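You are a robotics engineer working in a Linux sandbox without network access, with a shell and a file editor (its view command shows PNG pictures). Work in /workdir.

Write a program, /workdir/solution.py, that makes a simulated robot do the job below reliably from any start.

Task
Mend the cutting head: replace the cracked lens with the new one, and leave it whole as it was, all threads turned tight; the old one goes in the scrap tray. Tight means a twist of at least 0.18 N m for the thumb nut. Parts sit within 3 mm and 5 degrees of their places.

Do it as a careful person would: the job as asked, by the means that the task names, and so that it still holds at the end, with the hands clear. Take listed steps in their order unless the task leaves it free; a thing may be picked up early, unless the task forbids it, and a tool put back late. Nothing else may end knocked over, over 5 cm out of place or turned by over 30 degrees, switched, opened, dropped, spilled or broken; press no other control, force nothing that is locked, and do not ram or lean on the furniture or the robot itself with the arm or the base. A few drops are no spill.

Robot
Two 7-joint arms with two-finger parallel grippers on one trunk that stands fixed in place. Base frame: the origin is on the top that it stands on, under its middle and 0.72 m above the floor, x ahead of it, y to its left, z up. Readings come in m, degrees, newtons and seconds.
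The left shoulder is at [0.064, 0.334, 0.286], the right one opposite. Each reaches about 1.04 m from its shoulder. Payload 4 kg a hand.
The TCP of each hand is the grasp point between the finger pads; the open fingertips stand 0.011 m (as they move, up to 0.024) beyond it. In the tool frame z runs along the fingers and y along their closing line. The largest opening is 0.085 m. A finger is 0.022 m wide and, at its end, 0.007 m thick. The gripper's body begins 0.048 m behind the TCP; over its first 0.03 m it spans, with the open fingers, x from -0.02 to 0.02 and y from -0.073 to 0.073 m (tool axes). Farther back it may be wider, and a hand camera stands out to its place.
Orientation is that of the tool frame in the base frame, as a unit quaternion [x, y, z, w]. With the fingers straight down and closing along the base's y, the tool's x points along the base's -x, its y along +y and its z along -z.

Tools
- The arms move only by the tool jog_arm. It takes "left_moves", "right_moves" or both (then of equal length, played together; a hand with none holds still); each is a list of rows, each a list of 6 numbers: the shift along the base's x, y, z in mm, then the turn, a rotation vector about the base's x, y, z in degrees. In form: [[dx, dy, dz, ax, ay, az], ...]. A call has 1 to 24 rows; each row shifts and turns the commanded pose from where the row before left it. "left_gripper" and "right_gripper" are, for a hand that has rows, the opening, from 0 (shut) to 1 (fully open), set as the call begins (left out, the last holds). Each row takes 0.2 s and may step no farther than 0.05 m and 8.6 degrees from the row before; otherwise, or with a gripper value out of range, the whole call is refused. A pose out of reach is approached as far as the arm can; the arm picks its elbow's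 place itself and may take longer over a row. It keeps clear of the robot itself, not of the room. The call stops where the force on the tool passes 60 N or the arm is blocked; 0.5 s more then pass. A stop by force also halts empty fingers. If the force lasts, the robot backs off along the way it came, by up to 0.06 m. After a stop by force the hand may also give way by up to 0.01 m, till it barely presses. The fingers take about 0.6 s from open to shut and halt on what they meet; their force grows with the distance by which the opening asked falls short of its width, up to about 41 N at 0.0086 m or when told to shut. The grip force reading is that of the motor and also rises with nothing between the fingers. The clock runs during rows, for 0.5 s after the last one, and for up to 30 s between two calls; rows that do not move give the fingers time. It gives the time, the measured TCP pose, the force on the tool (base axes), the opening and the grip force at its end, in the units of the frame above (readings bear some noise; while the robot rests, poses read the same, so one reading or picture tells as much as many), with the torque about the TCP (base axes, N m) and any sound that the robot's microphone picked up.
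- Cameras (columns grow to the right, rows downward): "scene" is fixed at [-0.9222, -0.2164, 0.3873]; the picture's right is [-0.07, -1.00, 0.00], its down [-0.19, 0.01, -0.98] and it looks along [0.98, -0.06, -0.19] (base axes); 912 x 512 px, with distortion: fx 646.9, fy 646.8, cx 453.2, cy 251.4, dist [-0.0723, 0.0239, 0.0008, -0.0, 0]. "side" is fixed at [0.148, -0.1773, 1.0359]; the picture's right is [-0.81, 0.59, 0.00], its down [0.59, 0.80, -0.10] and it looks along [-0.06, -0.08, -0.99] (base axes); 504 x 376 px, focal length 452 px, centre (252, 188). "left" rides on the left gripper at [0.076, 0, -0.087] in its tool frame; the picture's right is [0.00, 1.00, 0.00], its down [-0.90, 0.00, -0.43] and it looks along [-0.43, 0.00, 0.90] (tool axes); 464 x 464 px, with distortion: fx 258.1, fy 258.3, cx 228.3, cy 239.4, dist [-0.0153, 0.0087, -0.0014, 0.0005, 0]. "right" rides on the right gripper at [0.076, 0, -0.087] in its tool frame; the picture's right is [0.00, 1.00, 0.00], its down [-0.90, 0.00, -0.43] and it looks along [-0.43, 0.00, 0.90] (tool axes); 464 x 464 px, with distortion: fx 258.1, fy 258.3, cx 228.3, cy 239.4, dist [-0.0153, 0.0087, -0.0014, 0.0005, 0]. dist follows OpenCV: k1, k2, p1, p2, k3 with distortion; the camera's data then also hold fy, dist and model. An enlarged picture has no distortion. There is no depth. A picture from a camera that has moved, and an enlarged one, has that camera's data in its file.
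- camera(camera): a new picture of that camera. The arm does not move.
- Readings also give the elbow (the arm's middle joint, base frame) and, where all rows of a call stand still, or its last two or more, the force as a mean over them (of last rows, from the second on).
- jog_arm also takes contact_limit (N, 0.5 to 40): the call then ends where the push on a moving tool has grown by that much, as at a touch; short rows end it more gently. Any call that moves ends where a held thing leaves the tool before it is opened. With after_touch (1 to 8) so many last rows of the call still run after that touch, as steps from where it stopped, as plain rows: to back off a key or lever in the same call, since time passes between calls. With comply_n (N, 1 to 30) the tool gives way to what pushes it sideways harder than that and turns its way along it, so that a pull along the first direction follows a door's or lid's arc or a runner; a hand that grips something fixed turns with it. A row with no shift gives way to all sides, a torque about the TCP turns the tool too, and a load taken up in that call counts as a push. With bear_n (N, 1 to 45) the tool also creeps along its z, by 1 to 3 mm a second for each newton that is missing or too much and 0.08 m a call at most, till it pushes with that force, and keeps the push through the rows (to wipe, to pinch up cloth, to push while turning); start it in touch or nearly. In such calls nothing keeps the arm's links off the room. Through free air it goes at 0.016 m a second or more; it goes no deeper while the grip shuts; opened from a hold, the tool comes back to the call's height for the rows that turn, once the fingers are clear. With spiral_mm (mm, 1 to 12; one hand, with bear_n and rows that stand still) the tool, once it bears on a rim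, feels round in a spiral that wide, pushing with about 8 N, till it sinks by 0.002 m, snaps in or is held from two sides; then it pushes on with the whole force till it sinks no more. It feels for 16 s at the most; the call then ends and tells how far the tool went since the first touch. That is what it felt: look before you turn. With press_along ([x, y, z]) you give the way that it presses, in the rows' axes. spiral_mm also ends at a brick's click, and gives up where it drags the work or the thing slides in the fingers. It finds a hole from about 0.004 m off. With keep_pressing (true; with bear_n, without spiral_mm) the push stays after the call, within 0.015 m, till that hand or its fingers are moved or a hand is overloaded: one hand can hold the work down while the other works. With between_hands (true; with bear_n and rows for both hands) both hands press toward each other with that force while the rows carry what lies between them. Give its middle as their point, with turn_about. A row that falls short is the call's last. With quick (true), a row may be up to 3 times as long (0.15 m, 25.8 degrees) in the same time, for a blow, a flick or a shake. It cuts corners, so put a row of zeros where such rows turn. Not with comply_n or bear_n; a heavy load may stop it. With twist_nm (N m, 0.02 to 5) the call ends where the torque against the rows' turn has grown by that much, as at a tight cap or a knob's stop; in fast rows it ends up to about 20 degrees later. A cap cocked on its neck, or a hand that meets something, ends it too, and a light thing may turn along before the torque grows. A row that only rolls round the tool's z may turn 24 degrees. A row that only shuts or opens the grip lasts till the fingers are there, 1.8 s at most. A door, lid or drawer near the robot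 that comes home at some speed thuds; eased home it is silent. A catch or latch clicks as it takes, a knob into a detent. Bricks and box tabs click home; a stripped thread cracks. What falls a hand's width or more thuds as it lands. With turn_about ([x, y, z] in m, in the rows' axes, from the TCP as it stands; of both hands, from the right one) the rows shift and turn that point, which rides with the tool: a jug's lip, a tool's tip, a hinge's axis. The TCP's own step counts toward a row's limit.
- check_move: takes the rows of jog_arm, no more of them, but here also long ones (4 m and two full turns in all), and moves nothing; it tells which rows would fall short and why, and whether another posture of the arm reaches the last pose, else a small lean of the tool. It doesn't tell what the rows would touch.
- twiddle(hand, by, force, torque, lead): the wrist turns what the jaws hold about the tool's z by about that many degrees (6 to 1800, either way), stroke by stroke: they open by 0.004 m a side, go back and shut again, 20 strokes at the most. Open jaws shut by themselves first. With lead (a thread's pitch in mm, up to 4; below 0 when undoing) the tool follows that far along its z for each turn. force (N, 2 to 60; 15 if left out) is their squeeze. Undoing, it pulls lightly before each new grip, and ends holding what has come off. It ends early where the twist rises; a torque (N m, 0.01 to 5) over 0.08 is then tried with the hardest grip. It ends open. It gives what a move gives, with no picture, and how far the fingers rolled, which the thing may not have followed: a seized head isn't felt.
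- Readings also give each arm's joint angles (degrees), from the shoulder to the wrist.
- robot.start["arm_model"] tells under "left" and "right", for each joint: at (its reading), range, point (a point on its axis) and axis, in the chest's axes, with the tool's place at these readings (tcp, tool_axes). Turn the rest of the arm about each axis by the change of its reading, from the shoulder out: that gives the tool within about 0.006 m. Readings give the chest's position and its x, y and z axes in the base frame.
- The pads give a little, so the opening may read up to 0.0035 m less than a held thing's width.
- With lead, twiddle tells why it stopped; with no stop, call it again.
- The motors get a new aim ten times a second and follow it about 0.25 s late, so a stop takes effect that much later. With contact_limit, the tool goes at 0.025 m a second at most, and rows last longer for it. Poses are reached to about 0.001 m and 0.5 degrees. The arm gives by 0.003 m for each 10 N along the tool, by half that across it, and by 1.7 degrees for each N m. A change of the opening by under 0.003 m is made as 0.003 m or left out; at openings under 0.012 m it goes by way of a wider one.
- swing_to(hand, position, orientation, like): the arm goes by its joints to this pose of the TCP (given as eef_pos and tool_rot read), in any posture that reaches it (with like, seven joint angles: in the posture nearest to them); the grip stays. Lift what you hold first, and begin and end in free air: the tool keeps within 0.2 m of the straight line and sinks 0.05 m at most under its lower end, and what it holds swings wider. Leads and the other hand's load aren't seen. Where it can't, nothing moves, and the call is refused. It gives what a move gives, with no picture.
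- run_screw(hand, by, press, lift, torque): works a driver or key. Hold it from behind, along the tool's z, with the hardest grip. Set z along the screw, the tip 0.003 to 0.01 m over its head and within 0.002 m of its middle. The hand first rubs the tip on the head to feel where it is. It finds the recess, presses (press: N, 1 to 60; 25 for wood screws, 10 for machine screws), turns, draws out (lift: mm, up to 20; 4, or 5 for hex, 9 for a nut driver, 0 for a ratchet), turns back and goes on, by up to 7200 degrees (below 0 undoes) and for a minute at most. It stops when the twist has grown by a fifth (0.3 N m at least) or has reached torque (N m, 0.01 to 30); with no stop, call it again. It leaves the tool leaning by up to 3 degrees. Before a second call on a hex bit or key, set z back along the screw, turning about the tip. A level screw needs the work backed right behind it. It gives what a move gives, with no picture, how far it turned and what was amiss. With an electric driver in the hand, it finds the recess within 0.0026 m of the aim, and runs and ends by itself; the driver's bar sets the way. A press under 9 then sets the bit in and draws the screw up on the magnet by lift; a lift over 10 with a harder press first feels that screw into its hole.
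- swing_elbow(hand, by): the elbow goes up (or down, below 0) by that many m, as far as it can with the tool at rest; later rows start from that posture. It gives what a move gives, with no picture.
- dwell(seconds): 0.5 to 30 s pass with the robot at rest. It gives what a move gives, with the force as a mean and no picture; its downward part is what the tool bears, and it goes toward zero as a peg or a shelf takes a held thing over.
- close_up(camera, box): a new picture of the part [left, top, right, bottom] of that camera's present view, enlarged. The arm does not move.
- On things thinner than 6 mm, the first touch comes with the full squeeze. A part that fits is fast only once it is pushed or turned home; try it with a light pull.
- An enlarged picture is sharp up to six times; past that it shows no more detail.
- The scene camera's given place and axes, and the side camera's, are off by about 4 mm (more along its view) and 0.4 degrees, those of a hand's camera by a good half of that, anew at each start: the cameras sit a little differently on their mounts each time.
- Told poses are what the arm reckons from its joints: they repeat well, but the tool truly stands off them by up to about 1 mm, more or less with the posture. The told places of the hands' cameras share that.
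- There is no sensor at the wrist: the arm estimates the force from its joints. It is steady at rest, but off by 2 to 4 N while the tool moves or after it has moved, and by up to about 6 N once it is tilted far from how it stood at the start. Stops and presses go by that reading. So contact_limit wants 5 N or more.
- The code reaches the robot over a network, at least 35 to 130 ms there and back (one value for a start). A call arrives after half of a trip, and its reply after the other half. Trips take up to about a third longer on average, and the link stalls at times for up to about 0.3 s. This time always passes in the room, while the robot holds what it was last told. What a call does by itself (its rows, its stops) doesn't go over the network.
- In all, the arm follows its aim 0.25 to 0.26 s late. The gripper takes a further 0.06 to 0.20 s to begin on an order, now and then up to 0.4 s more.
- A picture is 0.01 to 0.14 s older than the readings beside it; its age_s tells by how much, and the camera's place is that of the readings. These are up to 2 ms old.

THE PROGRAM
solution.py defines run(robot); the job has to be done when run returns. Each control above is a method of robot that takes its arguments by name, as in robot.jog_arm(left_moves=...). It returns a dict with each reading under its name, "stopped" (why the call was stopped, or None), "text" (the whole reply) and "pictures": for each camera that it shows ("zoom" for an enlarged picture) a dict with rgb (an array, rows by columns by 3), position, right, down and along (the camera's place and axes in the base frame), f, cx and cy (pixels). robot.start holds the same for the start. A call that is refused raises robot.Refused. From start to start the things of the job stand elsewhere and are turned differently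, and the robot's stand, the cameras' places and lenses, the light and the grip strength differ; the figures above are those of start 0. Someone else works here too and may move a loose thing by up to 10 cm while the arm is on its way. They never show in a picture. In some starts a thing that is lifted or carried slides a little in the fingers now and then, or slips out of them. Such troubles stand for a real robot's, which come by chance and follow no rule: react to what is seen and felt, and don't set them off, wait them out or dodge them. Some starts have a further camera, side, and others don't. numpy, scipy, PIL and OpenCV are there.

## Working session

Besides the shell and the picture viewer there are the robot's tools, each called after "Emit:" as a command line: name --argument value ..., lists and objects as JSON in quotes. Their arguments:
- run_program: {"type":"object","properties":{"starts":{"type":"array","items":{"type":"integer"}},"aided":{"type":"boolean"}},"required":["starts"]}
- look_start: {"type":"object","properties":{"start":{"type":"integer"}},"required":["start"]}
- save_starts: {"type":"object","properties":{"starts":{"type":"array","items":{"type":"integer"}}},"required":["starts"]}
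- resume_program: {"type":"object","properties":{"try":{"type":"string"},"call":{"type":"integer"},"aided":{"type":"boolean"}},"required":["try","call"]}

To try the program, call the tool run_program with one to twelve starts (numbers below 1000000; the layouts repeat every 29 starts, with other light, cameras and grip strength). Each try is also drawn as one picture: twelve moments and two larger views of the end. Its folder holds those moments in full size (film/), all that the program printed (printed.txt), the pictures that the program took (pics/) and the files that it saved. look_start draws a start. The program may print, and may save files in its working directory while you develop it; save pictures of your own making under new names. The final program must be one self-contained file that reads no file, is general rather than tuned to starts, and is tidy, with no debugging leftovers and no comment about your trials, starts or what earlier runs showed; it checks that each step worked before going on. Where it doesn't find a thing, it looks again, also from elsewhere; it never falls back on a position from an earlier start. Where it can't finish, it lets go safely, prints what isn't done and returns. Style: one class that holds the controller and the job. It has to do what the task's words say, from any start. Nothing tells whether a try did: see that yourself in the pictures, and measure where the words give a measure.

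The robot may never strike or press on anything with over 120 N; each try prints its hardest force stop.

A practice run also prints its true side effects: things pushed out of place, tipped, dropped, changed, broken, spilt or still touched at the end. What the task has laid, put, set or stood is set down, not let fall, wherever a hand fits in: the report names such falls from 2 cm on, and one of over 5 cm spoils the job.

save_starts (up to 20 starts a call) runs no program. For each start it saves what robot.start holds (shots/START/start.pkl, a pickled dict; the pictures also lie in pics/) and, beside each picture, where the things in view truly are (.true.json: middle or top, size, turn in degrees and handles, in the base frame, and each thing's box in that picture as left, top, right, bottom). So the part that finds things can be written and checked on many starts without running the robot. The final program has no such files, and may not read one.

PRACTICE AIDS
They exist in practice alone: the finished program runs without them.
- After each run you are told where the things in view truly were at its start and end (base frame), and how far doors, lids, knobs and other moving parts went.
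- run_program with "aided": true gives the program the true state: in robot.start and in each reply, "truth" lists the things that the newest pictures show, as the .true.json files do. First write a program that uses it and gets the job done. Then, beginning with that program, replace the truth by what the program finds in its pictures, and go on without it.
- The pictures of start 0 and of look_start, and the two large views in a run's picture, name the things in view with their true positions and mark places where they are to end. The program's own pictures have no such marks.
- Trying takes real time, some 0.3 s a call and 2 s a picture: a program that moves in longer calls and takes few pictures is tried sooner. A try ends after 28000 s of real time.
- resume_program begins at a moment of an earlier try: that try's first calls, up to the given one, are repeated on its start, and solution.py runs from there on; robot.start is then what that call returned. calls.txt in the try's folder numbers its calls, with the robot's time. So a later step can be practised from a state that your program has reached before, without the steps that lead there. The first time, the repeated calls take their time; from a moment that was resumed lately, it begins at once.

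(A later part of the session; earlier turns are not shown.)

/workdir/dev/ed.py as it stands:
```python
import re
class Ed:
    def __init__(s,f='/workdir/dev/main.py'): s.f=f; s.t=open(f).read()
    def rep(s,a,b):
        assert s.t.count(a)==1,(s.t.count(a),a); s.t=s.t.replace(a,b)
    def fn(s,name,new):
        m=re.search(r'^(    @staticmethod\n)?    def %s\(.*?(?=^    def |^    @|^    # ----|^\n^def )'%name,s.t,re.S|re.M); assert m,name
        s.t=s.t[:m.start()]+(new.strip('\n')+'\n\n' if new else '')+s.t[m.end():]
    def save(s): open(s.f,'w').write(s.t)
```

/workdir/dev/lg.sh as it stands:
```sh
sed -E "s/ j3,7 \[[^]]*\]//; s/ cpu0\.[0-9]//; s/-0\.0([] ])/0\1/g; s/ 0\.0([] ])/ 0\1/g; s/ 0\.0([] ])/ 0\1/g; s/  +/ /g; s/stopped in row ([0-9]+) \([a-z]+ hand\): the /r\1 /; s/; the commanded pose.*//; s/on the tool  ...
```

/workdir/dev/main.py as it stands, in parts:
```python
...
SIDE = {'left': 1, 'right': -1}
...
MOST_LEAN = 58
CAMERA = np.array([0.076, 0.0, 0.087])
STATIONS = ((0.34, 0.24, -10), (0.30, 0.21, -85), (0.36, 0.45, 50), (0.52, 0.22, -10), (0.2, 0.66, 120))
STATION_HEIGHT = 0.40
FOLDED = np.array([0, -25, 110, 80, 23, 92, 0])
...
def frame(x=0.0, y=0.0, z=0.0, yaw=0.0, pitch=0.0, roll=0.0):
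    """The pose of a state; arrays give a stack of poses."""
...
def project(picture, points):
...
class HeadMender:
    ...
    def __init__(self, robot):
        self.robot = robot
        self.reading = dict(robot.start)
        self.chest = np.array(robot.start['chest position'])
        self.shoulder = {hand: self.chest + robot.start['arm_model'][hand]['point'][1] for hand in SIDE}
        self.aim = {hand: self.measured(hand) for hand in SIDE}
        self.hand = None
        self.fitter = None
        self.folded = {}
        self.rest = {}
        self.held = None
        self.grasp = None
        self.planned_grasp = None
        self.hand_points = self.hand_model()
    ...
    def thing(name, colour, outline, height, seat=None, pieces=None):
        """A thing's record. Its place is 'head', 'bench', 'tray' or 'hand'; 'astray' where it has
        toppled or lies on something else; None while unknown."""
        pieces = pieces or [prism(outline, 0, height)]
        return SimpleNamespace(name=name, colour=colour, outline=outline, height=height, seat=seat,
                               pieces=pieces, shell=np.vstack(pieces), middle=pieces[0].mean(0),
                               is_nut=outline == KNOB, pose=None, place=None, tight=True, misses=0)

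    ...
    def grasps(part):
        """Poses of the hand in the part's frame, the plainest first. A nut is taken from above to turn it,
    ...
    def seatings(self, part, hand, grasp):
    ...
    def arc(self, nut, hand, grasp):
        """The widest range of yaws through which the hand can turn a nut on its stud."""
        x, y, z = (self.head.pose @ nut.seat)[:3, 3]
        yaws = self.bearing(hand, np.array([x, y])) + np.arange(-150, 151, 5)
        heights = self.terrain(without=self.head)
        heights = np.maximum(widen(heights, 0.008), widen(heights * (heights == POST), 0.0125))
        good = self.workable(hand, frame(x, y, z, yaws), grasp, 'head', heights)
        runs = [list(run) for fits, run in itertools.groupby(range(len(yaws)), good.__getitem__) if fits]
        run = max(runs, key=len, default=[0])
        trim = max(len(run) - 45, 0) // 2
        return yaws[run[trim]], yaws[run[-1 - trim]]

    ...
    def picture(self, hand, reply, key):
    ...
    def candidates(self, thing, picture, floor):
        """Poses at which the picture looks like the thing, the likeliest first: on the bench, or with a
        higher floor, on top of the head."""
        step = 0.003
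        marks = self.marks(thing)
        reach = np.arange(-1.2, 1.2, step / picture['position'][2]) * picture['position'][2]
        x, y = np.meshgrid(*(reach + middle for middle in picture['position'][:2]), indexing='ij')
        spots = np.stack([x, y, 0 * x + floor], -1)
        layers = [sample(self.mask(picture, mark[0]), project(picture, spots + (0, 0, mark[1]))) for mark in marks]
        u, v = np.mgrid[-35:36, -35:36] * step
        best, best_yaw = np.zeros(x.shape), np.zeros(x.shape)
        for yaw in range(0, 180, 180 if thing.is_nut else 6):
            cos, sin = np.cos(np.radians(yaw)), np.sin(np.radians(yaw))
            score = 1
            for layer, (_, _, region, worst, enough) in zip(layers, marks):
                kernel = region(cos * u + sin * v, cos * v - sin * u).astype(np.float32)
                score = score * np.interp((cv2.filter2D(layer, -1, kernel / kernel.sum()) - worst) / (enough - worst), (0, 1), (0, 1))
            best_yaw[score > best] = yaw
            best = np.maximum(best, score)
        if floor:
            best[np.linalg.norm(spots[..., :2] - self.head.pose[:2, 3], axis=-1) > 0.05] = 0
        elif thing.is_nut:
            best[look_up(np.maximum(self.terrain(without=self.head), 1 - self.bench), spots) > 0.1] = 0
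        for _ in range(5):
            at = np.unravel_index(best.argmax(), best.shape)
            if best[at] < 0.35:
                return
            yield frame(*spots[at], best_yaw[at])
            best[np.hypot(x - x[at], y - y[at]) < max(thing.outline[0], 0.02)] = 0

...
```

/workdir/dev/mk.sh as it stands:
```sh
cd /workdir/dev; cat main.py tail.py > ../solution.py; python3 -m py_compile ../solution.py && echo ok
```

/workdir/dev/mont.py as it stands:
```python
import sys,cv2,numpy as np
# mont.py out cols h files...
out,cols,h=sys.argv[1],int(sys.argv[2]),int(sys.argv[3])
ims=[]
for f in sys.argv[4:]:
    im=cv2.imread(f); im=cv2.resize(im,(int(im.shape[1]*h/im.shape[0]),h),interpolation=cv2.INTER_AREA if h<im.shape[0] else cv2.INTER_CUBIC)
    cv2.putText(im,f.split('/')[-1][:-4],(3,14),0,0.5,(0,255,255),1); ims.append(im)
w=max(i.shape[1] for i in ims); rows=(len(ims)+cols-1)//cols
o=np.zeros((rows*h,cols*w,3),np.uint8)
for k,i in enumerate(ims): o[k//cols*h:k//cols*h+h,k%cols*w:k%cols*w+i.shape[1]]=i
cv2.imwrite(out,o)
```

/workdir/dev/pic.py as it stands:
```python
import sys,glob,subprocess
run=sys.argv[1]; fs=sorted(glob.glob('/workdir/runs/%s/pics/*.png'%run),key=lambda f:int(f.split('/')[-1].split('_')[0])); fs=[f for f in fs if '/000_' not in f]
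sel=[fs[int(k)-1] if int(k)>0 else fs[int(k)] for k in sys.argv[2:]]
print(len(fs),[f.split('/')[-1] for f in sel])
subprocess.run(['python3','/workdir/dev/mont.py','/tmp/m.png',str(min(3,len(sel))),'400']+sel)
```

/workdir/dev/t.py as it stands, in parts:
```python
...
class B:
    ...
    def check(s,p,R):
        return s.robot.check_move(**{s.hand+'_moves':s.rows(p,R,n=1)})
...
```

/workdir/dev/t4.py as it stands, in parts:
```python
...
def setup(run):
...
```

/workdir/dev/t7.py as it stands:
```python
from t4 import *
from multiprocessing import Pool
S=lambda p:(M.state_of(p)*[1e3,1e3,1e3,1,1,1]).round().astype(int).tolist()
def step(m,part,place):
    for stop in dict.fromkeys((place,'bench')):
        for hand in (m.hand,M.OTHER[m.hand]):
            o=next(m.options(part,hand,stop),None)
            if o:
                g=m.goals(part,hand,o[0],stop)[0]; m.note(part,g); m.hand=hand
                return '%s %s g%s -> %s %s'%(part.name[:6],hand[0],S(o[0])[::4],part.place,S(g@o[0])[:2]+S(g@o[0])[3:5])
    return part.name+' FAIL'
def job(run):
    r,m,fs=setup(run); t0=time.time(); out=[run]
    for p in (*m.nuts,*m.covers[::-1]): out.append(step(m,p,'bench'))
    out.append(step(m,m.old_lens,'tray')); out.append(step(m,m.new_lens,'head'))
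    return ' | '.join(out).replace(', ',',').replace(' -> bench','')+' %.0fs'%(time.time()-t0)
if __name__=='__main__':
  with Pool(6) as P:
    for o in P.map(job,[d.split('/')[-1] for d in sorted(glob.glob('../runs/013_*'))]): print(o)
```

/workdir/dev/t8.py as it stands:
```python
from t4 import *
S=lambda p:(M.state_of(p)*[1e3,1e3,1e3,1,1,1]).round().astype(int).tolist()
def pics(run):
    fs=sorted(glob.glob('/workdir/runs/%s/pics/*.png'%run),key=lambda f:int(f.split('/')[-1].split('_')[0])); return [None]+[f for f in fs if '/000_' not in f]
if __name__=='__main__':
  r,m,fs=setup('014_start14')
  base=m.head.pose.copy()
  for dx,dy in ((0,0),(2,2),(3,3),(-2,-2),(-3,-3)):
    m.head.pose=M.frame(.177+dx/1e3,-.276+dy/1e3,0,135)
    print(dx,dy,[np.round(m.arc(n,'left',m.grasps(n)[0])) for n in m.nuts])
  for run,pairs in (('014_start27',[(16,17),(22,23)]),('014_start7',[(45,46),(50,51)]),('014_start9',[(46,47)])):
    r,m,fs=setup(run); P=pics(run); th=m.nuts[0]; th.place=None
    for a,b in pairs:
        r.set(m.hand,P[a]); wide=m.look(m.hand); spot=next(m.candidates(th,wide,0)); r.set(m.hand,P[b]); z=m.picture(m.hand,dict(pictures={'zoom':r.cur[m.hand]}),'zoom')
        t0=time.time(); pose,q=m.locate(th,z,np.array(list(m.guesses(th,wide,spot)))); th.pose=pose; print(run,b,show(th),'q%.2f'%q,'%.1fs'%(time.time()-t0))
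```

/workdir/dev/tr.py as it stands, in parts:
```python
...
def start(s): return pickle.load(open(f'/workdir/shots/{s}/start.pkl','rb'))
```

View /tmp/m.png

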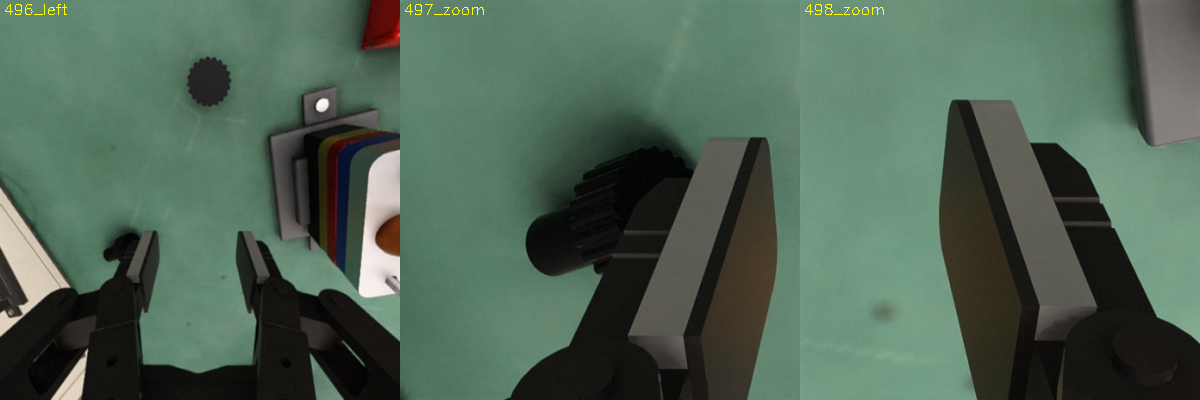

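```bash
cd /workdir/dev && cat > e_.py <<'EOF'
from ed import Ed
e=Ed()
e.rep("""        self.shoulder = {hand: self.chest + robot.start['arm_model'][hand]['point'][1] for hand in SIDE}
""","""        self.shoulder = {hand: self.chest + (*robot.start['arm_model'][hand]['point'][0][:2], 0) for hand in SIDE}
""")
e.rep("""        for _ in range(5):
            at = np.unravel""","""        if thing.is_nut:
            best[project(picture, spots)[..., 1] > picture['cy'] + FINGERS_IN_VIEW * picture['f']] = 0
        for _ in range(5):
            at = np.unravel""")
e.rep("CAMERA = np.array([0.076, 0.0, 0.087])\n","CAMERA = np.array([0.076, 0.0, 0.087])\nFINGERS_IN_VIEW = 0.07  # so far below the camera's axis, the black fingers begin\n")
e.save()
EOF
python3 e_.py && cat > t_.py <<'EOF'
from t8 import *
r,m,fs=setup('014_start14')
for dx,dy in ((0,0),(2,2),(3,3),(4,4),(-2,-2),(-3,-3),(-4,-4)):
    m.head.pose=M.frame(.177+dx/1e3,-.276+dy/1e3,0,135)
    print(dx,dy,[np.round(m.arc(n,'left',m.grasps(n)[0])) for n in m.nuts],len(m.seatings(m.old_lens,'left',m.grasps(m.old_lens)[0])))
EOF
python3 t_.py; sed -i 's/013_\*/014_*/; s/Pool(6)/Pool(2)/' t7.py; python3 t7.py
```

```text
0 0 [array([-16.,  69.]), array([-137.,   73.])] 2
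2 2 [array([-21.,  69.]), array([-137.,   73.])] 2
3 3 [array([-101.,   69.]), array([-137.,   73.])] 2
4 4 [array([-100.,   70.]), array([-137.,   73.])] 2
-2 -2 [array([-11.,  69.]), array([-138.,   72.])] 2
-3 -3 [array([-11.,  69.]), array([-138.,   72.])] 2
-4 -4 [array([-11.,  69.]), array([-138.,   72.])] 2
014_start10 | first  l g[0,0] [238,-200,-75,0] | second l g[0,0] [300,-275,-75,0] | nozzle l g[0,0] [163,-113,-45,0] | window l g[0,0] [62,-137,-105,0] | spacer l g[0,0] [-25,-150,-105,0] | cracke l g[-2,-6] -> tray [396,-372,-58,-12] | new le l g[-15,-12] -> head [166,-265,-45,-12] 1s
014_start12 | first  l g[0,0] [250,-200,-75,0] | second l g[0,0] [188,-150,-75,0] | nozzle l g[0,0] [313,-300,-75,0] | window l g[0,0] [113,-137,-75,0] | spacer l g[0,0] [175,-50,-75,0] | cracke l g[-5,-18] -> tray [271,-491,-67,-24] | new le l g[0,0] -> head [176,-276,-45,0] 2s
014_start14 | first  l g[0,0] [250,-200,-75,0] | second l g[0,0] [300,-275,-75,0] | nozzle l g[0,0] [188,-113,-75,0] | window l g[0,0] [288,-125,-45,0] | spacer l g[0,0] [388,-275,-75,0] | cracke l g[-3,-12] -> tray [344,-434,-55,-18] | new le l g[0,0] -> head [176,-276,-45,0] 1s
014_start15 | first  l g[0,0] [250,-200,-75,0] | second l g[0,0] [300,-262,-75,0] | nozzle l g[0,0] [200,-100,-75,0] | window l g[0,0] [150,-12,-135,0] | spacer l g[0,0] [0,-150,-105,0] | cracke l g[-2,-6] -> tray [353,-399,-57,-12] | new le l g[0,0] -> head [177,-276,-45,0] 1s
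014_start17 | first  l g[0,0] [300,-312,-75,0] | second l g[0,0] [88,-150,-75,0] | nozzle l g[0,0] [150,37,-105,0] | window l g[0,0] [13,-150,-105,0] | spacer l g[0,0] [400,37,-45,0] | cracke l g[-3,-12] -> tray [261,-464,-56,-18] | new le l g[0,0] -> head [177,-276,-45,0] 1s
014_start2 | first  l g[0,0] [250,-200,-75,0] | second l g[0,0] [200,-150,-75,0] | nozzle l g[0,0] [313,-200,-75,0] | window l g[0,0] [413,-262,-75,0] | spacer l g[0,0] [125,-88,-165,0] | cracke l g[0,0] -> tray [310,-361,-78,-6] | new le l g[0,0] -> head [177,-275,-45,0] 1s
014_start22 | first  l g[0,0] [250,-200,-75,0] | second l g[0,0] [188,-150,-75,0] | nozzle l g[0,0] [313,-262,-75,0] | window l g[0,0] [275,-113,-45,0] | spacer l g[0,0] [150,-50,-75,0] | cracke l g[-2,-6] -> tray [285,-418,-61,-12] | new le l g[0,0] -> head [177,-276,-45,0] 1s
014_start24 | first  l g[0,0] [238,-188,-75,0] | second l g[0,0] [300,-275,-75,0] | nozzle l g[0,0] [150,-125,-75,0] | window l g[0,0] [-12,-162,-45,0] | spacer l g[0,0] [300,175,75,0] | cracke l g[-3,-12] -> tray [251,-464,-66,-18] | new le l g[0,0] -> head [177,-276,-45,0] 1s
014_start27 | first  l g[0,0] [250,-200,-75,0] | second l g[0,0] [188,-150,-75,0] | nozzle l g[0,0] [313,-275,-75,0] | window l g[0,0] [150,-50,-75,0] | spacer l g[0,0] [400,-275,-75,0] | cracke l g[-5,-18] -> tray [268,-486,-69,-24] | new le l g[0,0] -> head [177,-275,-45,0] 2s
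014_start6 | first  l g[0,0] [300,-275,-75,0] | second l g[0,0] [250,-200,-105,0] | nozzle l g[0,0] [175,-100,-75,0] | window l g[0,0] [50,-150,-75,0] | spacer l g[0,0] [150,37,-75,0] | cracke l g[-5,-18] -> tray [318,-465,-59,-24] | new le l g[0,0] -> head [177,-276,-45,0] 2s
014_start7 | first  l g[0,0] [262,-213,-75,0] | second l g[0,0] [300,-288,-75,0] | nozzle l g[0,0] [88,-150,-105,0] | window l g[0,0] [350,-225,-45,0] | spacer l g[0,0] [150,-25,-75,0] | cracke l g[-2,-6] -> tray [214,-439,-55,-12] | new le l g[0,0] -> head [177,-276,-45,0] 1s
014_start9 | first  l g[0,0] [288,-37,-60,0] | second l g[0,0] [163,-37,-60,0] | nozzle l g[0,0] [325,62,-90,0] | window l g[0,0] [113,-113,-60,0] | spacer l g[0,0] [212,-88,-90,0] | cracke l g[-3,-12] -> tray [218,258,100,-18] | new le l g[0,0] -> head [221,70,-90,0] 1s
```

```bash
cd /workdir/dev && sed -i 's/widen(heights \* (heights == POST), 0.0125)/widen(heights * (heights == POST), 0.015)/' main.py && sh mk.sh && cp main.py main_015.py && cat > sum.sh <<'EOF'
for d in /workdir/runs/$1_start*; do f=$d/log.txt; echo "${d##*_}: slips $(grep -c 'left the tool' $f) searches $(grep -c '> search' $f) checks $(grep -c 'check(' $f) nofly $(grep -c 'travel FAILED' $f) picks $(grep -c '> pick' $f) spiral $(grep -c 'l thread_on<\|r thread_on<' $f) swings $(grep -c 'swing<' $f) $(grep -h 'Stopped\|could not withdraw\|Traceback' $f)"; done
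EOF
```

```text
ok
```

Emit:
run_program --starts '[9,14,17,22,27,16,18,19,21,25,26,3]' --aided true

```text
start 9: the program ran to its end; ended at 889 s after 590 calls; force stops 0; side effects: none; picture: runs/015_start9/film.png
truly, at the start (base frame, m): new lens middle [0.272, -0.165, 0.006], turned -143.0 degrees; spacer plate middle [0.22, 0.07, 0.053], turned 90.0 degrees; window cell middle [0.22, 0.07, 0.064], turned 90.0 degrees; nozzle block middle [0.22, 0.07, 0.086], turned 90.0 degrees; thumb nut middle [0.22, 0.036, 0.101], turned 90.0 degrees; thumb nut middle [0.22, 0.104, 0.101], turned 90.0 degrees; cracked lens middle [0.22, 0.07, 0.042], turned 90.0 degrees; scrap top [0.21, 0.263, 0.004], turned 101.0 degrees; scrap tray middle [0.21, 0.263, 0.015], turned 101.0 degrees
truly, at the end (base frame, m): new lens middle [0.221, 0.069, 0.042], turned -90.0 degrees; spacer plate middle [0.22, 0.069, 0.053], turned 90.0 degrees; window cell middle [0.219, 0.07, 0.064], turned 90.0 degrees; nozzle block middle [0.22, 0.07, 0.086], turned 90.0 degrees; thumb nut middle [0.22, 0.036, 0.101], turned 130.0 degrees; thumb nut middle [0.22, 0.104, 0.101], turned 24.0 degrees; cracked lens middle [0.215, 0.262, 0.01], turned -79.0 degrees; scrap top [0.21, 0.263, 0.004], turned 101.0 degrees; scrap tray middle [0.21, 0.263, 0.015], turned 101.0 degrees; blue plug middle [0.139, -0.528, 0.007], turned 180.0 degrees; blue plug middle [0.181, -0.528, 0.007], turned 180.0 degrees
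The cutting head is mended.

start 14: the program ran to its end; ended at 907 s after 722 calls; force stops 0; side effects: none; picture: runs/015_start14/film.png
truly, at the start (base frame, m): new lens middle [0.087, -0.168, 0.006], turned -4.0 degrees; spacer plate middle [0.177, -0.276, 0.053], turned -45.0 degrees; window cell middle [0.177, -0.276, 0.064], turned -45.0 degrees; nozzle block middle [0.177, -0.276, 0.086], turned -45.0 degrees; thumb nut middle [0.153, -0.252, 0.101], turned -45.0 degrees; thumb nut middle [0.201, -0.3, 0.101], turned -45.0 degrees; cracked lens middle [0.177, -0.276, 0.042], turned -45.0 degrees; scrap top [0.356, -0.445, 0.004], turned -25.0 degrees; leaflet middle [0.408, -0.027, 0.133], turned -46.0 degrees; scrap tray middle [0.356, -0.445, 0.015], turned -25.0 degrees
truly, at the end (base frame, m): new lens middle [0.177, -0.275, 0.042], turned -45.0 degrees; spacer plate middle [0.177, -0.276, 0.053], turned 135.0 degrees; window cell middle [0.178, -0.276, 0.064], turned -45.0 degrees; nozzle block middle [0.177, -0.276, 0.087], turned -45.0 degrees; thumb nut middle [0.202, -0.17, 0.011], turned -47.0 degrees; thumb nut middle [0.153, -0.252, 0.101], turned -121.0 degrees; cracked lens middle [0.345, -0.44, 0.01], turned 126.0 degrees; scrap top [0.356, -0.445, 0.004], turned -25.0 degrees; leaflet middle [0.408, -0.027, 0.133], turned -46.0 degrees
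Not done: the second thumb nut is not on the head; the second thumb nut is not tightened.

start 17: the program ran to its end; ended at 1039 s after 788 calls; force stops 0; side effects: none; picture: runs/015_start17/film.png
truly, at the start (base frame, m): new lens middle [0.162, -0.37, 0.006], turned -173.0 degrees; spacer plate middle [0.177, -0.276, 0.053], turned -45.0 degrees; window cell middle [0.177, -0.276, 0.064], turned -45.0 degrees; nozzle block middle [0.177, -0.276, 0.086], turned -45.0 degrees; thumb nut middle [0.153, -0.252, 0.101], turned -45.0 degrees; thumb nut middle [0.201, -0.3, 0.101], turned -45.0 degrees; cracked lens middle [0.177, -0.276, 0.042], turned -45.0 degrees; scrap top [0.269, -0.481, 0.004], turned -57.0 degrees; leaflet middle [0.37, -0.158, 0.133], turned -32.0 degrees; scrap tray middle [0.269, -0.481, 0.015], turned -57.0 degrees
truly, at the end (base frame, m): new lens middle [0.176, -0.276, 0.042], turned 135.0 degrees; spacer plate middle [0.177, -0.276, 0.053], turned -45.0 degrees; window cell middle [0.178, -0.276, 0.064], turned -45.0 degrees; nozzle block middle [0.177, -0.276, 0.086], turned -45.0 degrees; thumb nut middle [0.153, -0.252, 0.101], turned -175.0 degrees; thumb nut middle [0.201, -0.3, 0.101], turned -98.0 degrees; cracked lens middle [0.266, -0.48, 0.01], turned 123.0 degrees; scrap top [0.269, -0.481, 0.004], turned -57.0 degrees
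The cutting head is mended.

start 22: the program ran to its end; ended at 952 s after 756 calls; force stops 0; side effects: none; picture: runs/015_start22/film.png
truly, at the start (base frame, m): new lens middle [0.061, -0.179, 0.006], turned 99.0 degrees; spacer plate middle [0.177, -0.276, 0.053], turned -45.0 degrees; window cell middle [0.177, -0.276, 0.064], turned -45.0 degrees; nozzle block middle [0.177, -0.276, 0.086], turned -45.0 degrees; thumb nut middle [0.153, -0.252, 0.101], turned -45.0 degrees; thumb nut middle [0.201, -0.3, 0.101], turned -45.0 degrees; cracked lens middle [0.177, -0.276, 0.042], turned -45.0 degrees; scrap top [0.291, -0.432, 0.004], turned -31.0 degrees; leaflet middle [0.47, -0.122, 0.133], turned -60.0 degrees; scrap tray middle [0.291, -0.432, 0.015], turned -31.0 degrees
truly, at the end (base frame, m): new lens middle [0.176, -0.276, 0.042], turned 135.0 degrees; spacer plate middle [0.177, -0.276, 0.053], turned -45.0 degrees; window cell middle [0.177, -0.276, 0.064], turned -45.0 degrees; nozzle block middle [0.177, -0.276, 0.086], turned -45.0 degrees; thumb nut middle [0.153, -0.252, 0.101], turned -94.0 degrees; thumb nut middle [0.201, -0.3, 0.101], turned -140.0 degrees; cracked lens middle [0.285, -0.425, 0.01], turned -60.0 degrees; scrap top [0.291, -0.432, 0.004], turned -31.0 degrees
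The cutting head is mended.

start 27: the program ran to its end; ended at 922 s after 765 calls; force stops 0; side effects: none; picture: runs/015_start27/film.png
truly, at the start (base frame, m): new lens middle [0.052, -0.16, 0.006], turned 37.0 degrees; spacer plate middle [0.177, -0.276, 0.053], turned -45.0 degrees; window cell middle [0.177, -0.276, 0.064], turned -45.0 degrees; nozzle block middle [0.177, -0.276, 0.086], turned -45.0 degrees; thumb nut middle [0.153, -0.252, 0.101], turned -45.0 degrees; thumb nut middle [0.201, -0.3, 0.101], turned -45.0 degrees; cracked lens middle [0.177, -0.276, 0.042], turned -45.0 degrees; scrap top [0.271, -0.498, 0.004], turned -54.0 degrees; leaflet middle [0.491, -0.108, 0.133], turned -28.0 degrees; scrap tray middle [0.271, -0.498, 0.015], turned -54.0 degrees
truly, at the end (base frame, m): new lens middle [0.177, -0.275, 0.042], turned 135.0 degrees; spacer plate middle [0.177, -0.275, 0.053], turned -45.0 degrees; window cell middle [0.177, -0.276, 0.064], turned -45.0 degrees; nozzle block middle [0.177, -0.276, 0.086], turned -45.0 degrees; thumb nut middle [0.153, -0.252, 0.101], turned -91.0 degrees; thumb nut middle [0.201, -0.3, 0.101], turned -139.0 degrees; cracked lens middle [0.272, -0.495, 0.01], turned 112.0 degrees; scrap top [0.271, -0.498, 0.004], turned -54.0 degrees
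The cutting head is mended.

start 16: the program ran to its end; ended at 1015 s after 766 calls; force stops 0; side effects: none; picture: runs/015_start16/film.png
truly, at the start (base frame, m): new lens middle [0.305, -0.254, 0.006], turned 173.0 degrees; spacer plate middle [0.177, -0.276, 0.053], turned -45.0 degrees; window cell middle [0.177, -0.276, 0.064], turned -45.0 degrees; nozzle block middle [0.177, -0.276, 0.086], turned -45.0 degrees; thumb nut middle [0.153, -0.252, 0.101], turned -45.0 degrees; thumb nut middle [0.201, -0.3, 0.101], turned -45.0 degrees; cracked lens middle [0.177, -0.276, 0.042], turned -45.0 degrees; scrap top [0.337, -0.44, 0.004], turned -18.0 degrees; leaflet middle [0.479, -0.104, 0.133], turned -45.0 degrees; scrap tray middle [0.337, -0.44, 0.015], turned -18.0 degrees
truly, at the end (base frame, m): new lens middle [0.177, -0.276, 0.042], turned 135.0 degrees; spacer plate middle [0.177, -0.276, 0.053], turned -45.0 degrees; window cell middle [0.177, -0.276, 0.064], turned -45.0 degrees; nozzle block middle [0.177, -0.276, 0.086], turned -45.0 degrees; thumb nut middle [0.153, -0.252, 0.101], turned -92.0 degrees; thumb nut middle [0.201, -0.3, 0.101], turned -136.0 degrees; cracked lens middle [0.337, -0.439, 0.01], turned 133.0 degrees; scrap top [0.337, -0.44, 0.004], turned -18.0 degrees
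The cutting head is mended.

start 18: the program ran to its end; ended at 988 s after 765 calls; force stops 0; side effects: none; picture: runs/015_start18/film.png
truly, at the start (base frame, m): new lens middle [0.258, -0.326, 0.006], turned -134.0 degrees; spacer plate middle [0.177, -0.276, 0.053], turned -45.0 degrees; window cell middle [0.177, -0.276, 0.064], turned -45.0 degrees; nozzle block middle [0.177, -0.276, 0.086], turned -45.0 degrees; thumb nut middle [0.153, -0.252, 0.101], turned -45.0 degrees; thumb nut middle [0.201, -0.3, 0.101], turned -45.0 degrees; cracked lens middle [0.177, -0.276, 0.042], turned -45.0 degrees; scrap top [0.352, -0.437, 0.004], turned -19.0 degrees; leaflet middle [0.359, -0.055, 0.133], turned -56.0 degrees; scrap tray middle [0.352, -0.437, 0.015], turned -19.0 degrees
truly, at the end (base frame, m): new lens middle [0.176, -0.275, 0.042], turned 135.0 degrees; spacer plate middle [0.177, -0.276, 0.053], turned -45.0 degrees; window cell middle [0.177, -0.276, 0.064], turned -45.0 degrees; nozzle block middle [0.177, -0.276, 0.086], turned -45.0 degrees; thumb nut middle [0.153, -0.252, 0.101], turned -95.0 degrees; thumb nut middle [0.201, -0.3, 0.101], turned -141.0 degrees; cracked lens middle [0.355, -0.436, 0.01], turned 133.0 degrees; scrap top [0.352, -0.437, 0.004], turned -19.0 degrees; leaflet middle [0.359, -0.055, 0.133], turned -56.0 degrees
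The cutting head is mended.

start 19: the program ran to its end; ended at 1012 s after 774 calls; force stops 0; side effects: none; picture: runs/015_start19/film.png
truly, at the start (base frame, m): new lens middle [0.236, -0.2, 0.006], turned -46.0 degrees; spacer plate middle [0.177, -0.276, 0.053], turned -45.0 degrees; window cell middle [0.177, -0.276, 0.064], turned -45.0 degrees; nozzle block middle [0.177, -0.276, 0.086], turned -45.0 degrees; thumb nut middle [0.153, -0.252, 0.101], turned -45.0 degrees; thumb nut middle [0.201, -0.3, 0.101], turned -45.0 degrees; cracked lens middle [0.177, -0.276, 0.042], turned -45.0 degrees; scrap top [0.305, -0.471, 0.004], turned -56.0 degrees; scrap tray middle [0.305, -0.471, 0.015], turned -56.0 degrees; leaflet middle [0.304, -0.004, 0.133], turned -61.0 degrees
truly, at the end (base frame, m): new lens middle [0.177, -0.275, 0.042], turned -45.0 degrees; spacer plate middle [0.177, -0.276, 0.053], turned -45.0 degrees; window cell middle [0.177, -0.276, 0.064], turned -45.0 degrees; nozzle block middle [0.177, -0.276, 0.086], turned -45.0 degrees; thumb nut middle [0.153, -0.252, 0.101], turned -73.0 degrees; thumb nut middle [0.201, -0.3, 0.101], turned -74.0 degrees; cracked lens middle [0.303, -0.472, 0.01], turned 124.0 degrees; scrap top [0.305, -0.471, 0.004], turned -56.0 degrees; leaflet middle [0.304, -0.004, 0.133], turned -61.0 degrees
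The cutting head is mended.

start 21: the program ran to its end; ended at 954 s after 812 calls; force stops 0; side effects: none; picture: runs/015_start21/film.png
truly, at the start (base frame, m): new lens middle [0.127, -0.109, 0.006], turned 36.0 degrees; spacer plate middle [0.177, -0.276, 0.053], turned -45.0 degrees; window cell middle [0.177, -0.276, 0.064], turned -45.0 degrees; nozzle block middle [0.177, -0.276, 0.086], turned -45.0 degrees; thumb nut middle [0.153, -0.252, 0.101], turned -45.0 degrees; thumb nut middle [0.201, -0.3, 0.101], turned -45.0 degrees; cracked lens middle [0.177, -0.276, 0.042], turned -45.0 degrees; scrap top [0.288, -0.456, 0.004], turned -28.0 degrees; scrap tray middle [0.288, -0.456, 0.015], turned -28.0 degrees; leaflet middle [0.335, 0.039, 0.133], turned -61.0 degrees
truly, at the end (base frame, m): new lens middle [0.177, -0.276, 0.042], turned 135.0 degrees; spacer plate middle [0.177, -0.276, 0.053], turned -45.0 degrees; window cell middle [0.177, -0.276, 0.064], turned -45.0 degrees; nozzle block middle [0.177, -0.276, 0.086], turned -45.0 degrees; thumb nut middle [0.153, -0.252, 0.101], turned -56.0 degrees; thumb nut middle [0.201, -0.3, 0.101], turned -137.0 degrees; cracked lens middle [0.277, -0.45, 0.01], turned 122.0 degrees; scrap top [0.288, -0.456, 0.004], turned -28.0 degrees; leaflet middle [0.335, 0.039, 0.133], turned -61.0 degrees
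The cutting head is mended.

start 25: the program ran to its end; ended at 950 s after 770 calls; force stops 0; side effects: none; picture: runs/015_start25/film.png
truly, at the start (base frame, m): new lens middle [0.236, -0.164, 0.006], turned -167.0 degrees; spacer plate middle [0.177, -0.276, 0.053], turned -45.0 degrees; window cell middle [0.177, -0.276, 0.064], turned -45.0 degrees; nozzle block middle [0.177, -0.276, 0.086], turned -45.0 degrees; thumb nut middle [0.153, -0.252, 0.101], turned -45.0 degrees; thumb nut middle [0.201, -0.3, 0.101], turned -45.0 degrees; cracked lens middle [0.177, -0.276, 0.042], turned -45.0 degrees; scrap top [0.211, -0.453, 0.004], turned -59.0 degrees; leaflet middle [0.429, -0.042, 0.133], turned -31.0 degrees; scrap tray middle [0.211, -0.453, 0.015], turned -59.0 degrees
truly, at the end (base frame, m): new lens middle [0.176, -0.276, 0.042], turned 135.0 degrees; spacer plate middle [0.177, -0.276, 0.053], turned -45.0 degrees; window cell middle [0.177, -0.276, 0.064], turned -45.0 degrees; nozzle block middle [0.177, -0.276, 0.086], turned -45.0 degrees; thumb nut middle [0.153, -0.252, 0.101], turned -57.0 degrees; thumb nut middle [0.201, -0.3, 0.101], turned -134.0 degrees; cracked lens middle [0.204, -0.443, 0.01], turned -90.0 degrees; scrap top [0.211, -0.453, 0.004], turned -59.0 degrees; leaflet middle [0.429, -0.042, 0.133], turned -31.0 degrees
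The cutting head is mended.

start 26: the program ran to its end; ended at 1072 s after 793 calls; force stops 0; side effects: none; picture: runs/015_start26/film.png
truly, at the start (base frame, m): new lens middle [0.15, -0.128, 0.006], turned -54.0 degrees; spacer plate middle [0.177, -0.276, 0.053], turned -45.0 degrees; window cell middle [0.177, -0.276, 0.064], turned -45.0 degrees; nozzle block middle [0.177, -0.276, 0.086], turned -45.0 degrees; thumb nut middle [0.153, -0.252, 0.101], turned -45.0 degrees; thumb nut middle [0.201, -0.3, 0.101], turned -45.0 degrees; cracked lens middle [0.177, -0.276, 0.042], turned -45.0 degrees; scrap top [0.212, -0.446, 0.004], turned -54.0 degrees; leaflet middle [0.3, 0.003, 0.133], turned -38.0 degrees; scrap tray middle [0.212, -0.446, 0.015], turned -54.0 degrees
truly, at the end (base frame, m): new lens middle [0.178, -0.276, 0.042], turned -45.0 degrees; spacer plate middle [0.177, -0.275, 0.053], turned -45.0 degrees; window cell middle [0.177, -0.275, 0.064], turned -45.0 degrees; nozzle block middle [0.177, -0.276, 0.086], turned -45.0 degrees; thumb nut middle [0.153, -0.252, 0.101], turned -91.0 degrees; thumb nut middle [0.201, -0.3, 0.101], turned 118.0 degrees; cracked lens middle [0.205, -0.439, 0.01], turned -84.0 degrees; scrap top [0.212, -0.446, 0.004], turned -54.0 degrees; leaflet middle [0.3, 0.003, 0.133], turned -38.0 degrees
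The cutting head is mended.

start 3: the program ran to its end; ended at 916 s after 755 calls; force stops 0; side effects: none; picture: runs/015_start3/film.png
truly, at the start (base frame, m): new lens middle [0.218, -0.094, 0.006], turned -64.0 degrees; spacer plate middle [0.177, -0.276, 0.053], turned -45.0 degrees; window cell middle [0.177, -0.276, 0.064], turned -45.0 degrees; nozzle block middle [0.177, -0.276, 0.086], turned -45.0 degrees; thumb nut middle [0.153, -0.252, 0.101], turned -45.0 degrees; thumb nut middle [0.201, -0.3, 0.101], turned -45.0 degrees; cracked lens middle [0.177, -0.276, 0.042], turned -45.0 degrees; scrap top [0.32, -0.275, 0.004], turned -56.0 degrees; leaflet middle [0.447, -0.071, 0.133], turned -48.0 degrees; scrap tray middle [0.32, -0.275, 0.015], turned -56.0 degrees
truly, at the end (base frame, m): new lens middle [0.177, -0.275, 0.042], turned -45.0 degrees; spacer plate middle [0.177, -0.276, 0.053], turned -45.0 degrees; window cell middle [0.178, -0.276, 0.064], turned -45.0 degrees; nozzle block middle [0.177, -0.276, 0.086], turned -45.0 degrees; thumb nut middle [0.153, -0.252, 0.101], turned -62.0 degrees; thumb nut middle [0.201, -0.3, 0.101], turned 155.0 degrees; cracked lens middle [0.322, -0.276, 0.01], turned -55.0 degrees; scrap top [0.32, -0.275, 0.004], turned -56.0 degrees
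The cutting head is mended.
```

```bash
cd /workdir && sh dev/sum.sh 015; sh dev/lg.sh runs/015_start14/log.txt | grep "> \|STOP\|Stopped" | grep -v "> fit\|measure_" | tail -48 | cut -c1-140
```

```text
start14: slips 4 searches 5 checks 2 nofly 2 picks 17 spiral 0 swings 6 Stopped: neither hand gets at the second thumb nut.
start16: slips 0 searches 0 checks 1 nofly 1 picks 12 spiral 0 swings 1 
start17: slips 0 searches 1 checks 11 nofly 5 picks 14 spiral 0 swings 1 
start18: slips 0 searches 1 checks 2 nofly 2 picks 13 spiral 0 swings 1 
start19: slips 1 searches 1 checks 1 nofly 1 picks 13 spiral 0 swings 1 
start21: slips 0 searches 0 checks 1 nofly 1 picks 12 spiral 0 swings 1 
start22: slips 0 searches 0 checks 0 nofly 0 picks 12 spiral 0 swings 1 
start25: slips 1 searches 1 checks 8 nofly 1 picks 13 spiral 1 swings 1 
start26: slips 1 searches 2 checks 0 nofly 0 picks 15 spiral 0 swings 1 
start27: slips 0 searches 0 checks 1 nofly 1 picks 12 spiral 0 swings 1 
start3: slips 1 searches 1 checks 0 nofly 0 picks 13 spiral 0 swings 1 
start9: slips 0 searches 1 checks 0 nofly 0 picks 13 spiral 0 swings 1 
 > put spacer plate head now head
 > approach window cell -> head via head grasp [0.0 0 26.5 0 0 0]
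 > locate p33 window cell [300.3 -137.6 0 -45.4 0 0] q1.00 TRUE [301 -138] z0 yaw-45 tilt0
 > pick window cell True
 > locate p35 window cell [176.7 -276.0 57.9 -45.1 0 0] q0.97 TRUE [178 -276] z58 yaw-45 tilt0
 > put window cell head now head
 > approach nozzle block -> head via head grasp [0.0 0 26.5 0 0 0]
 > locate p36 nozzle block [188.8 -112.3 0 -75.0 0 0] q0.94 TRUE [189 -113] z0 yaw-75 tilt0
#429 560s l rise<pick [188.6 -112.5 62.7 -75.0 -0.2 0] F [-0.8 1.8 -0.3] T-0.02 w18.4 STOP r5 held thing left the tool
 > pick nozzle block False
 > locate p38 nozzle block [189.8 -114.9 0 102.4 0 0] q0.96 TRUE [191 -115] z0 yaw-77 tilt0
 > search nozzle block
 > approach nozzle block -> head via head grasp [0.0 0 26.5 0 0 0]
 > locate p39 nozzle block [190.0 -115.0 0 -77.6 0 0] q0.94 TRUE [191 -115] z0 yaw-77 tilt0
 > pick nozzle block True
 > locate p41 nozzle block [175.7 -276.0 69.8 -45.3 0 0] q0.90 TRUE [177 -276] z70 yaw-45 tilt0
 > put nozzle block head now head
 > approach first thumb nut -> head via head grasp [0.0 0 44.8 0 0 0]
 > locate p42 first thumb nut [249.9 -201.3 0 -80.0 0 0] q0.94 TRUE [250 -201] z0 yaw-176 tilt0
 > pick first thumb nut True
#461 595s l follow<travel [187.6 -189.2 148.5 13.4 0.1 -0.5] F [-0.8 0 -0.6] T-0.01 w0.0 STOP heard: thud r13 held thing left the tool
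 > put first thumb nut head now None
 > locate p44 first thumb nut [191.8 -210.4 40.1 180.0 -13.1 -169.2] q0.73 TRUE [189 -213] z-1 yaw33 tilt154 cpu2.4
 > search first thumb nut cpu2.6
 > approach first thumb nut -> head via bench grasp [13.4 0 -4.4 180.0 45.0 180.0] cpu1.1
 > locate p45 first thumb nut [189.3 -208.2 44.9 102.4 13.3 -171.0] q0.75 TRUE [189 -213] z-1 yaw33 tilt154
#477 620s l rise<pick [187.3 -194.2 82.7 -65.8 -57.2 -16.3] F [-1.8 2.1 -0.4] T0.11 w0.0 STOP r5 held thing left the tool
 > pick first thumb nut False
 > locate p47 first thumb nut [337.5 -357.1 7.0 -0.3 74.7 -25.9] q0.68 TRUE [353 -348] z-8 yaw64 tilt75 cpu2.6
 > search first thumb nut cpu2.8
 > approach first thumb nut -> head via bench grasp [-15.6 0 39.7 0 -55.0 0]
 > locate p48 first thumb nut [339.5 -355.6 10.0 26.4 76.2 -0.6] q0.86 TRUE [353 -348] z-8 yaw64 tilt75
 > pick first thumb nut True
#498 664s r lower<set_down [260.5 -210.7 42.6 134.4 -54.7 0.3] F [-0.7 -1.8 1.9] T-0.15 w25.5 STOP r12 force 
#499 664s r lower<set_down [260.5 -210.8 42.6 134.4 -54.7 0.3] F [-0.7 -1.8 1.6] T-0.25 w25.5 STOP r1 force 
 > locate p49 first thumb nut [246.2 -196.8 0 134.7 0 0] q0.88 TRUE [244 -195] z0 yaw146 tilt0
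 > put first thumb nut bench now bench
 > approach first thumb nut -> head via head grasp [0.0 0 44.8 0 0 0]
 > locate p50 first thumb nut [243.8 -195.2 0 -80.0 0 0] q0.92 TRUE [244 -195] z0 yaw146 tilt0
 > pick first thumb nut True
 > screw True idle 0.02
 > put first thumb nut head now head
 > approach second thumb nut -> head via head grasp [0.0 0 44.8 0 0 0]
 > locate p53 second thumb nut [299.7 -275.6 0 -60.0 0 0] q0.00 TRUE [202 -170] z-11 yaw-47 tilt75
 > pick second thumb nut False
 > locate p55 second thumb nut [151.6 -313.6 -65.2 0 74.5 -20.4] q0.55 TRUE [153 -252] z84 yaw-121 tilt0 cpu2.8
 > search second thumb nut cpu3.0
Stopped: neither hand gets at the second thumb nut.
```

```bash
cd /workdir && python3 dev/pic.py 015_start14 44 47 48 54 55 43; sh dev/lg.sh runs/015_start25/log.txt | grep -B9 -A6 " thread_on<" | cut -c1-170 | head -40; grep -h -B2 "travel FAILED" runs/015_start{16,17,27}/log.txt | cut -c1-200 | head -24
```

```text
55 ['511_zoom.png', '528_zoom.png', '537_zoom.png', '772_left.png', '773_zoom.png', '510_left.png']
#445 583s l follow<travel [153.0 -251.5 154.3 26.8 -0.1 0.2] F [0.2 -0.8 -0.1] T-0.07 w25.9 
 > fit p42 first thumb nut [153.6 -250.9 111.4 26.8 -0.1 0.2] q0.89 d[0.8 0.1 1.9 0 0 0] TRUE [152 -251] z110 yaw-39 tilt1
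 > measure_grasp [-0.8 -0.1 42.9 0 0 0]
#447 585s l glide<align [153.6 -252.5 152.8 26.8 -0.1 -0.2] F [-0.5 0.1 0.2] T0.13 w25.9 
#448 586s l glide<align [151.7 -251.8 152.9 26.2 -0.1 0.2] F [-0.4 -0.6 0.9] T0.01 w25.9 
#449 586s l glide<align [152.3 -252.9 153.6 26.8 -0.2 -0.3] F [-0.1 0.4 -0.3] T0.06 w25.9 
#450 587s l glide<align [152.9 -252.5 141.4 26.8 -0.1 0.2] F [0.2 0.7 0.1] T-0.01 w25.9 
#451 590s l lower<thread_on [153.3 -251.9 134.6 26.8 -0.1 0.2] F [-0.6 0.4 1.5] T0.23 w25.9 STOP r7 force 
#452 591s l lower<thread_on [153.3 -251.8 134.5 26.3 -0.1 0] F [0.6 2.6 6.5] T0.08 w25.9 
#453 597s l thread_on<leave [153.3 -251.4 134.2 25.9 0.3 -1.1] F [-0.2 -0.8 1.9] T-0.02 w25.9 STOP the left tool went since the first touch: [0.0, 0.0004, -0.0005] stoppe
#455 599s l turn<screw [153.5 -251.6 134.0 -15.9 0.3 -1.0] F [-1.0 -0.8 1.0] T0.14 w25.9 
#456 600s l grip<release [153.6 -251.6 133.9 -15.8 0.3 -1.0] F [-0.5 -0.2 1.0] T0.16 w34.4 
#458 602s l turn<regrip [152.6 -251.5 133.8 69.0 0.4 -0.8] F [0.0 0.7 0.5] T0.03 w34.4 
#459 603s l grip<take_hold [153.3 -250.8 134.9 68.9 0.4 -1.0] F [-0.9 1.1 3.0] T0.17 w25.6 
#461 605s l turn<screw [154.1 -251.8 134.8 -16.1 0.3 -1.0] F [0.7 -1.7 0.1] T0.07 w25.6 
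#462 606s l grip<release [153.6 -250.7 134.4 -16.2 0.3 -1.0] F [-1.6 0.2 0.4] T-0.04 w34.4 
   > put spacer plate bench now bench cpu0.2
#328 check(first_short<travel) 13 rows: left hand would fall short: row 13 (row 13: the arm would meet the robot's body; short by 0.069 m and 0.0 degrees; no clear posture reaches the last pose from h
   > travel FAILED [174.4 -273.7 138.4 -45.0 -12.0 0.0] cpu0.1
--
   > put spacer plate bench now bench cpu1.9
#332 check(first_short<travel) 19 rows: left hand would fall short: row 19 (row 19: the arm would meet the robot's body; short by 0.075 m and 0.0 degrees; no clear posture reaches the last pose from h
   > travel FAILED [173.5 -272.3 139.1 -45.0 -18.0 0.0] cpu0.8
--
#360 check(first_short<travel) 19 rows: left hand would fall short: row 12, 13, 14, 15, 16, 17, 18, 19 (row 12: the arm would meet the robot's body; short by 0.007 m and 4.0 degrees; no clear posture 
#361 check(first_short<travel) 19 rows: left hand would fall short: row 18, 19 (row 18: the arm would meet the robot's body; short by 0.005 m and 0.0 degrees; no clear posture reaches the last pose fr
   > travel FAILED [162.5 -368.7 81.5 7.4 -0.0 0.0] cpu0.1
--
#456 641s l rise<pick [359.4 -350.7 87.9 -22.2 -29.8 -0.1] F [1.1 0.0 -1.5] T-0.14 w25.6 j3,7 [29 -54]  
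   > pick first thumb nut True cpu0.1
   > travel FAILED [362.0 -346.5 97.2 165.0 45.0 0.0] cpu1.1
   > travel FAILED [374.5 -346.5 97.2 165.0 45.0 0.0] cpu1.1
   > travel FAILED [387.0 -359.0 97.2 165.0 45.0 0.0] cpu1.0
--
   > put spacer plate bench now bench cpu0.2
#332 check(first_short<travel) 13 rows: left hand would fall short: row 13 (row 13: the arm would meet the robot's body; short by 0.074 m and 0.0 degrees; no clear posture reaches the last pose from h
   > travel FAILED [173.1 -272.0 139.1 -45.2 -18.0 0.0] cpu0.1
```

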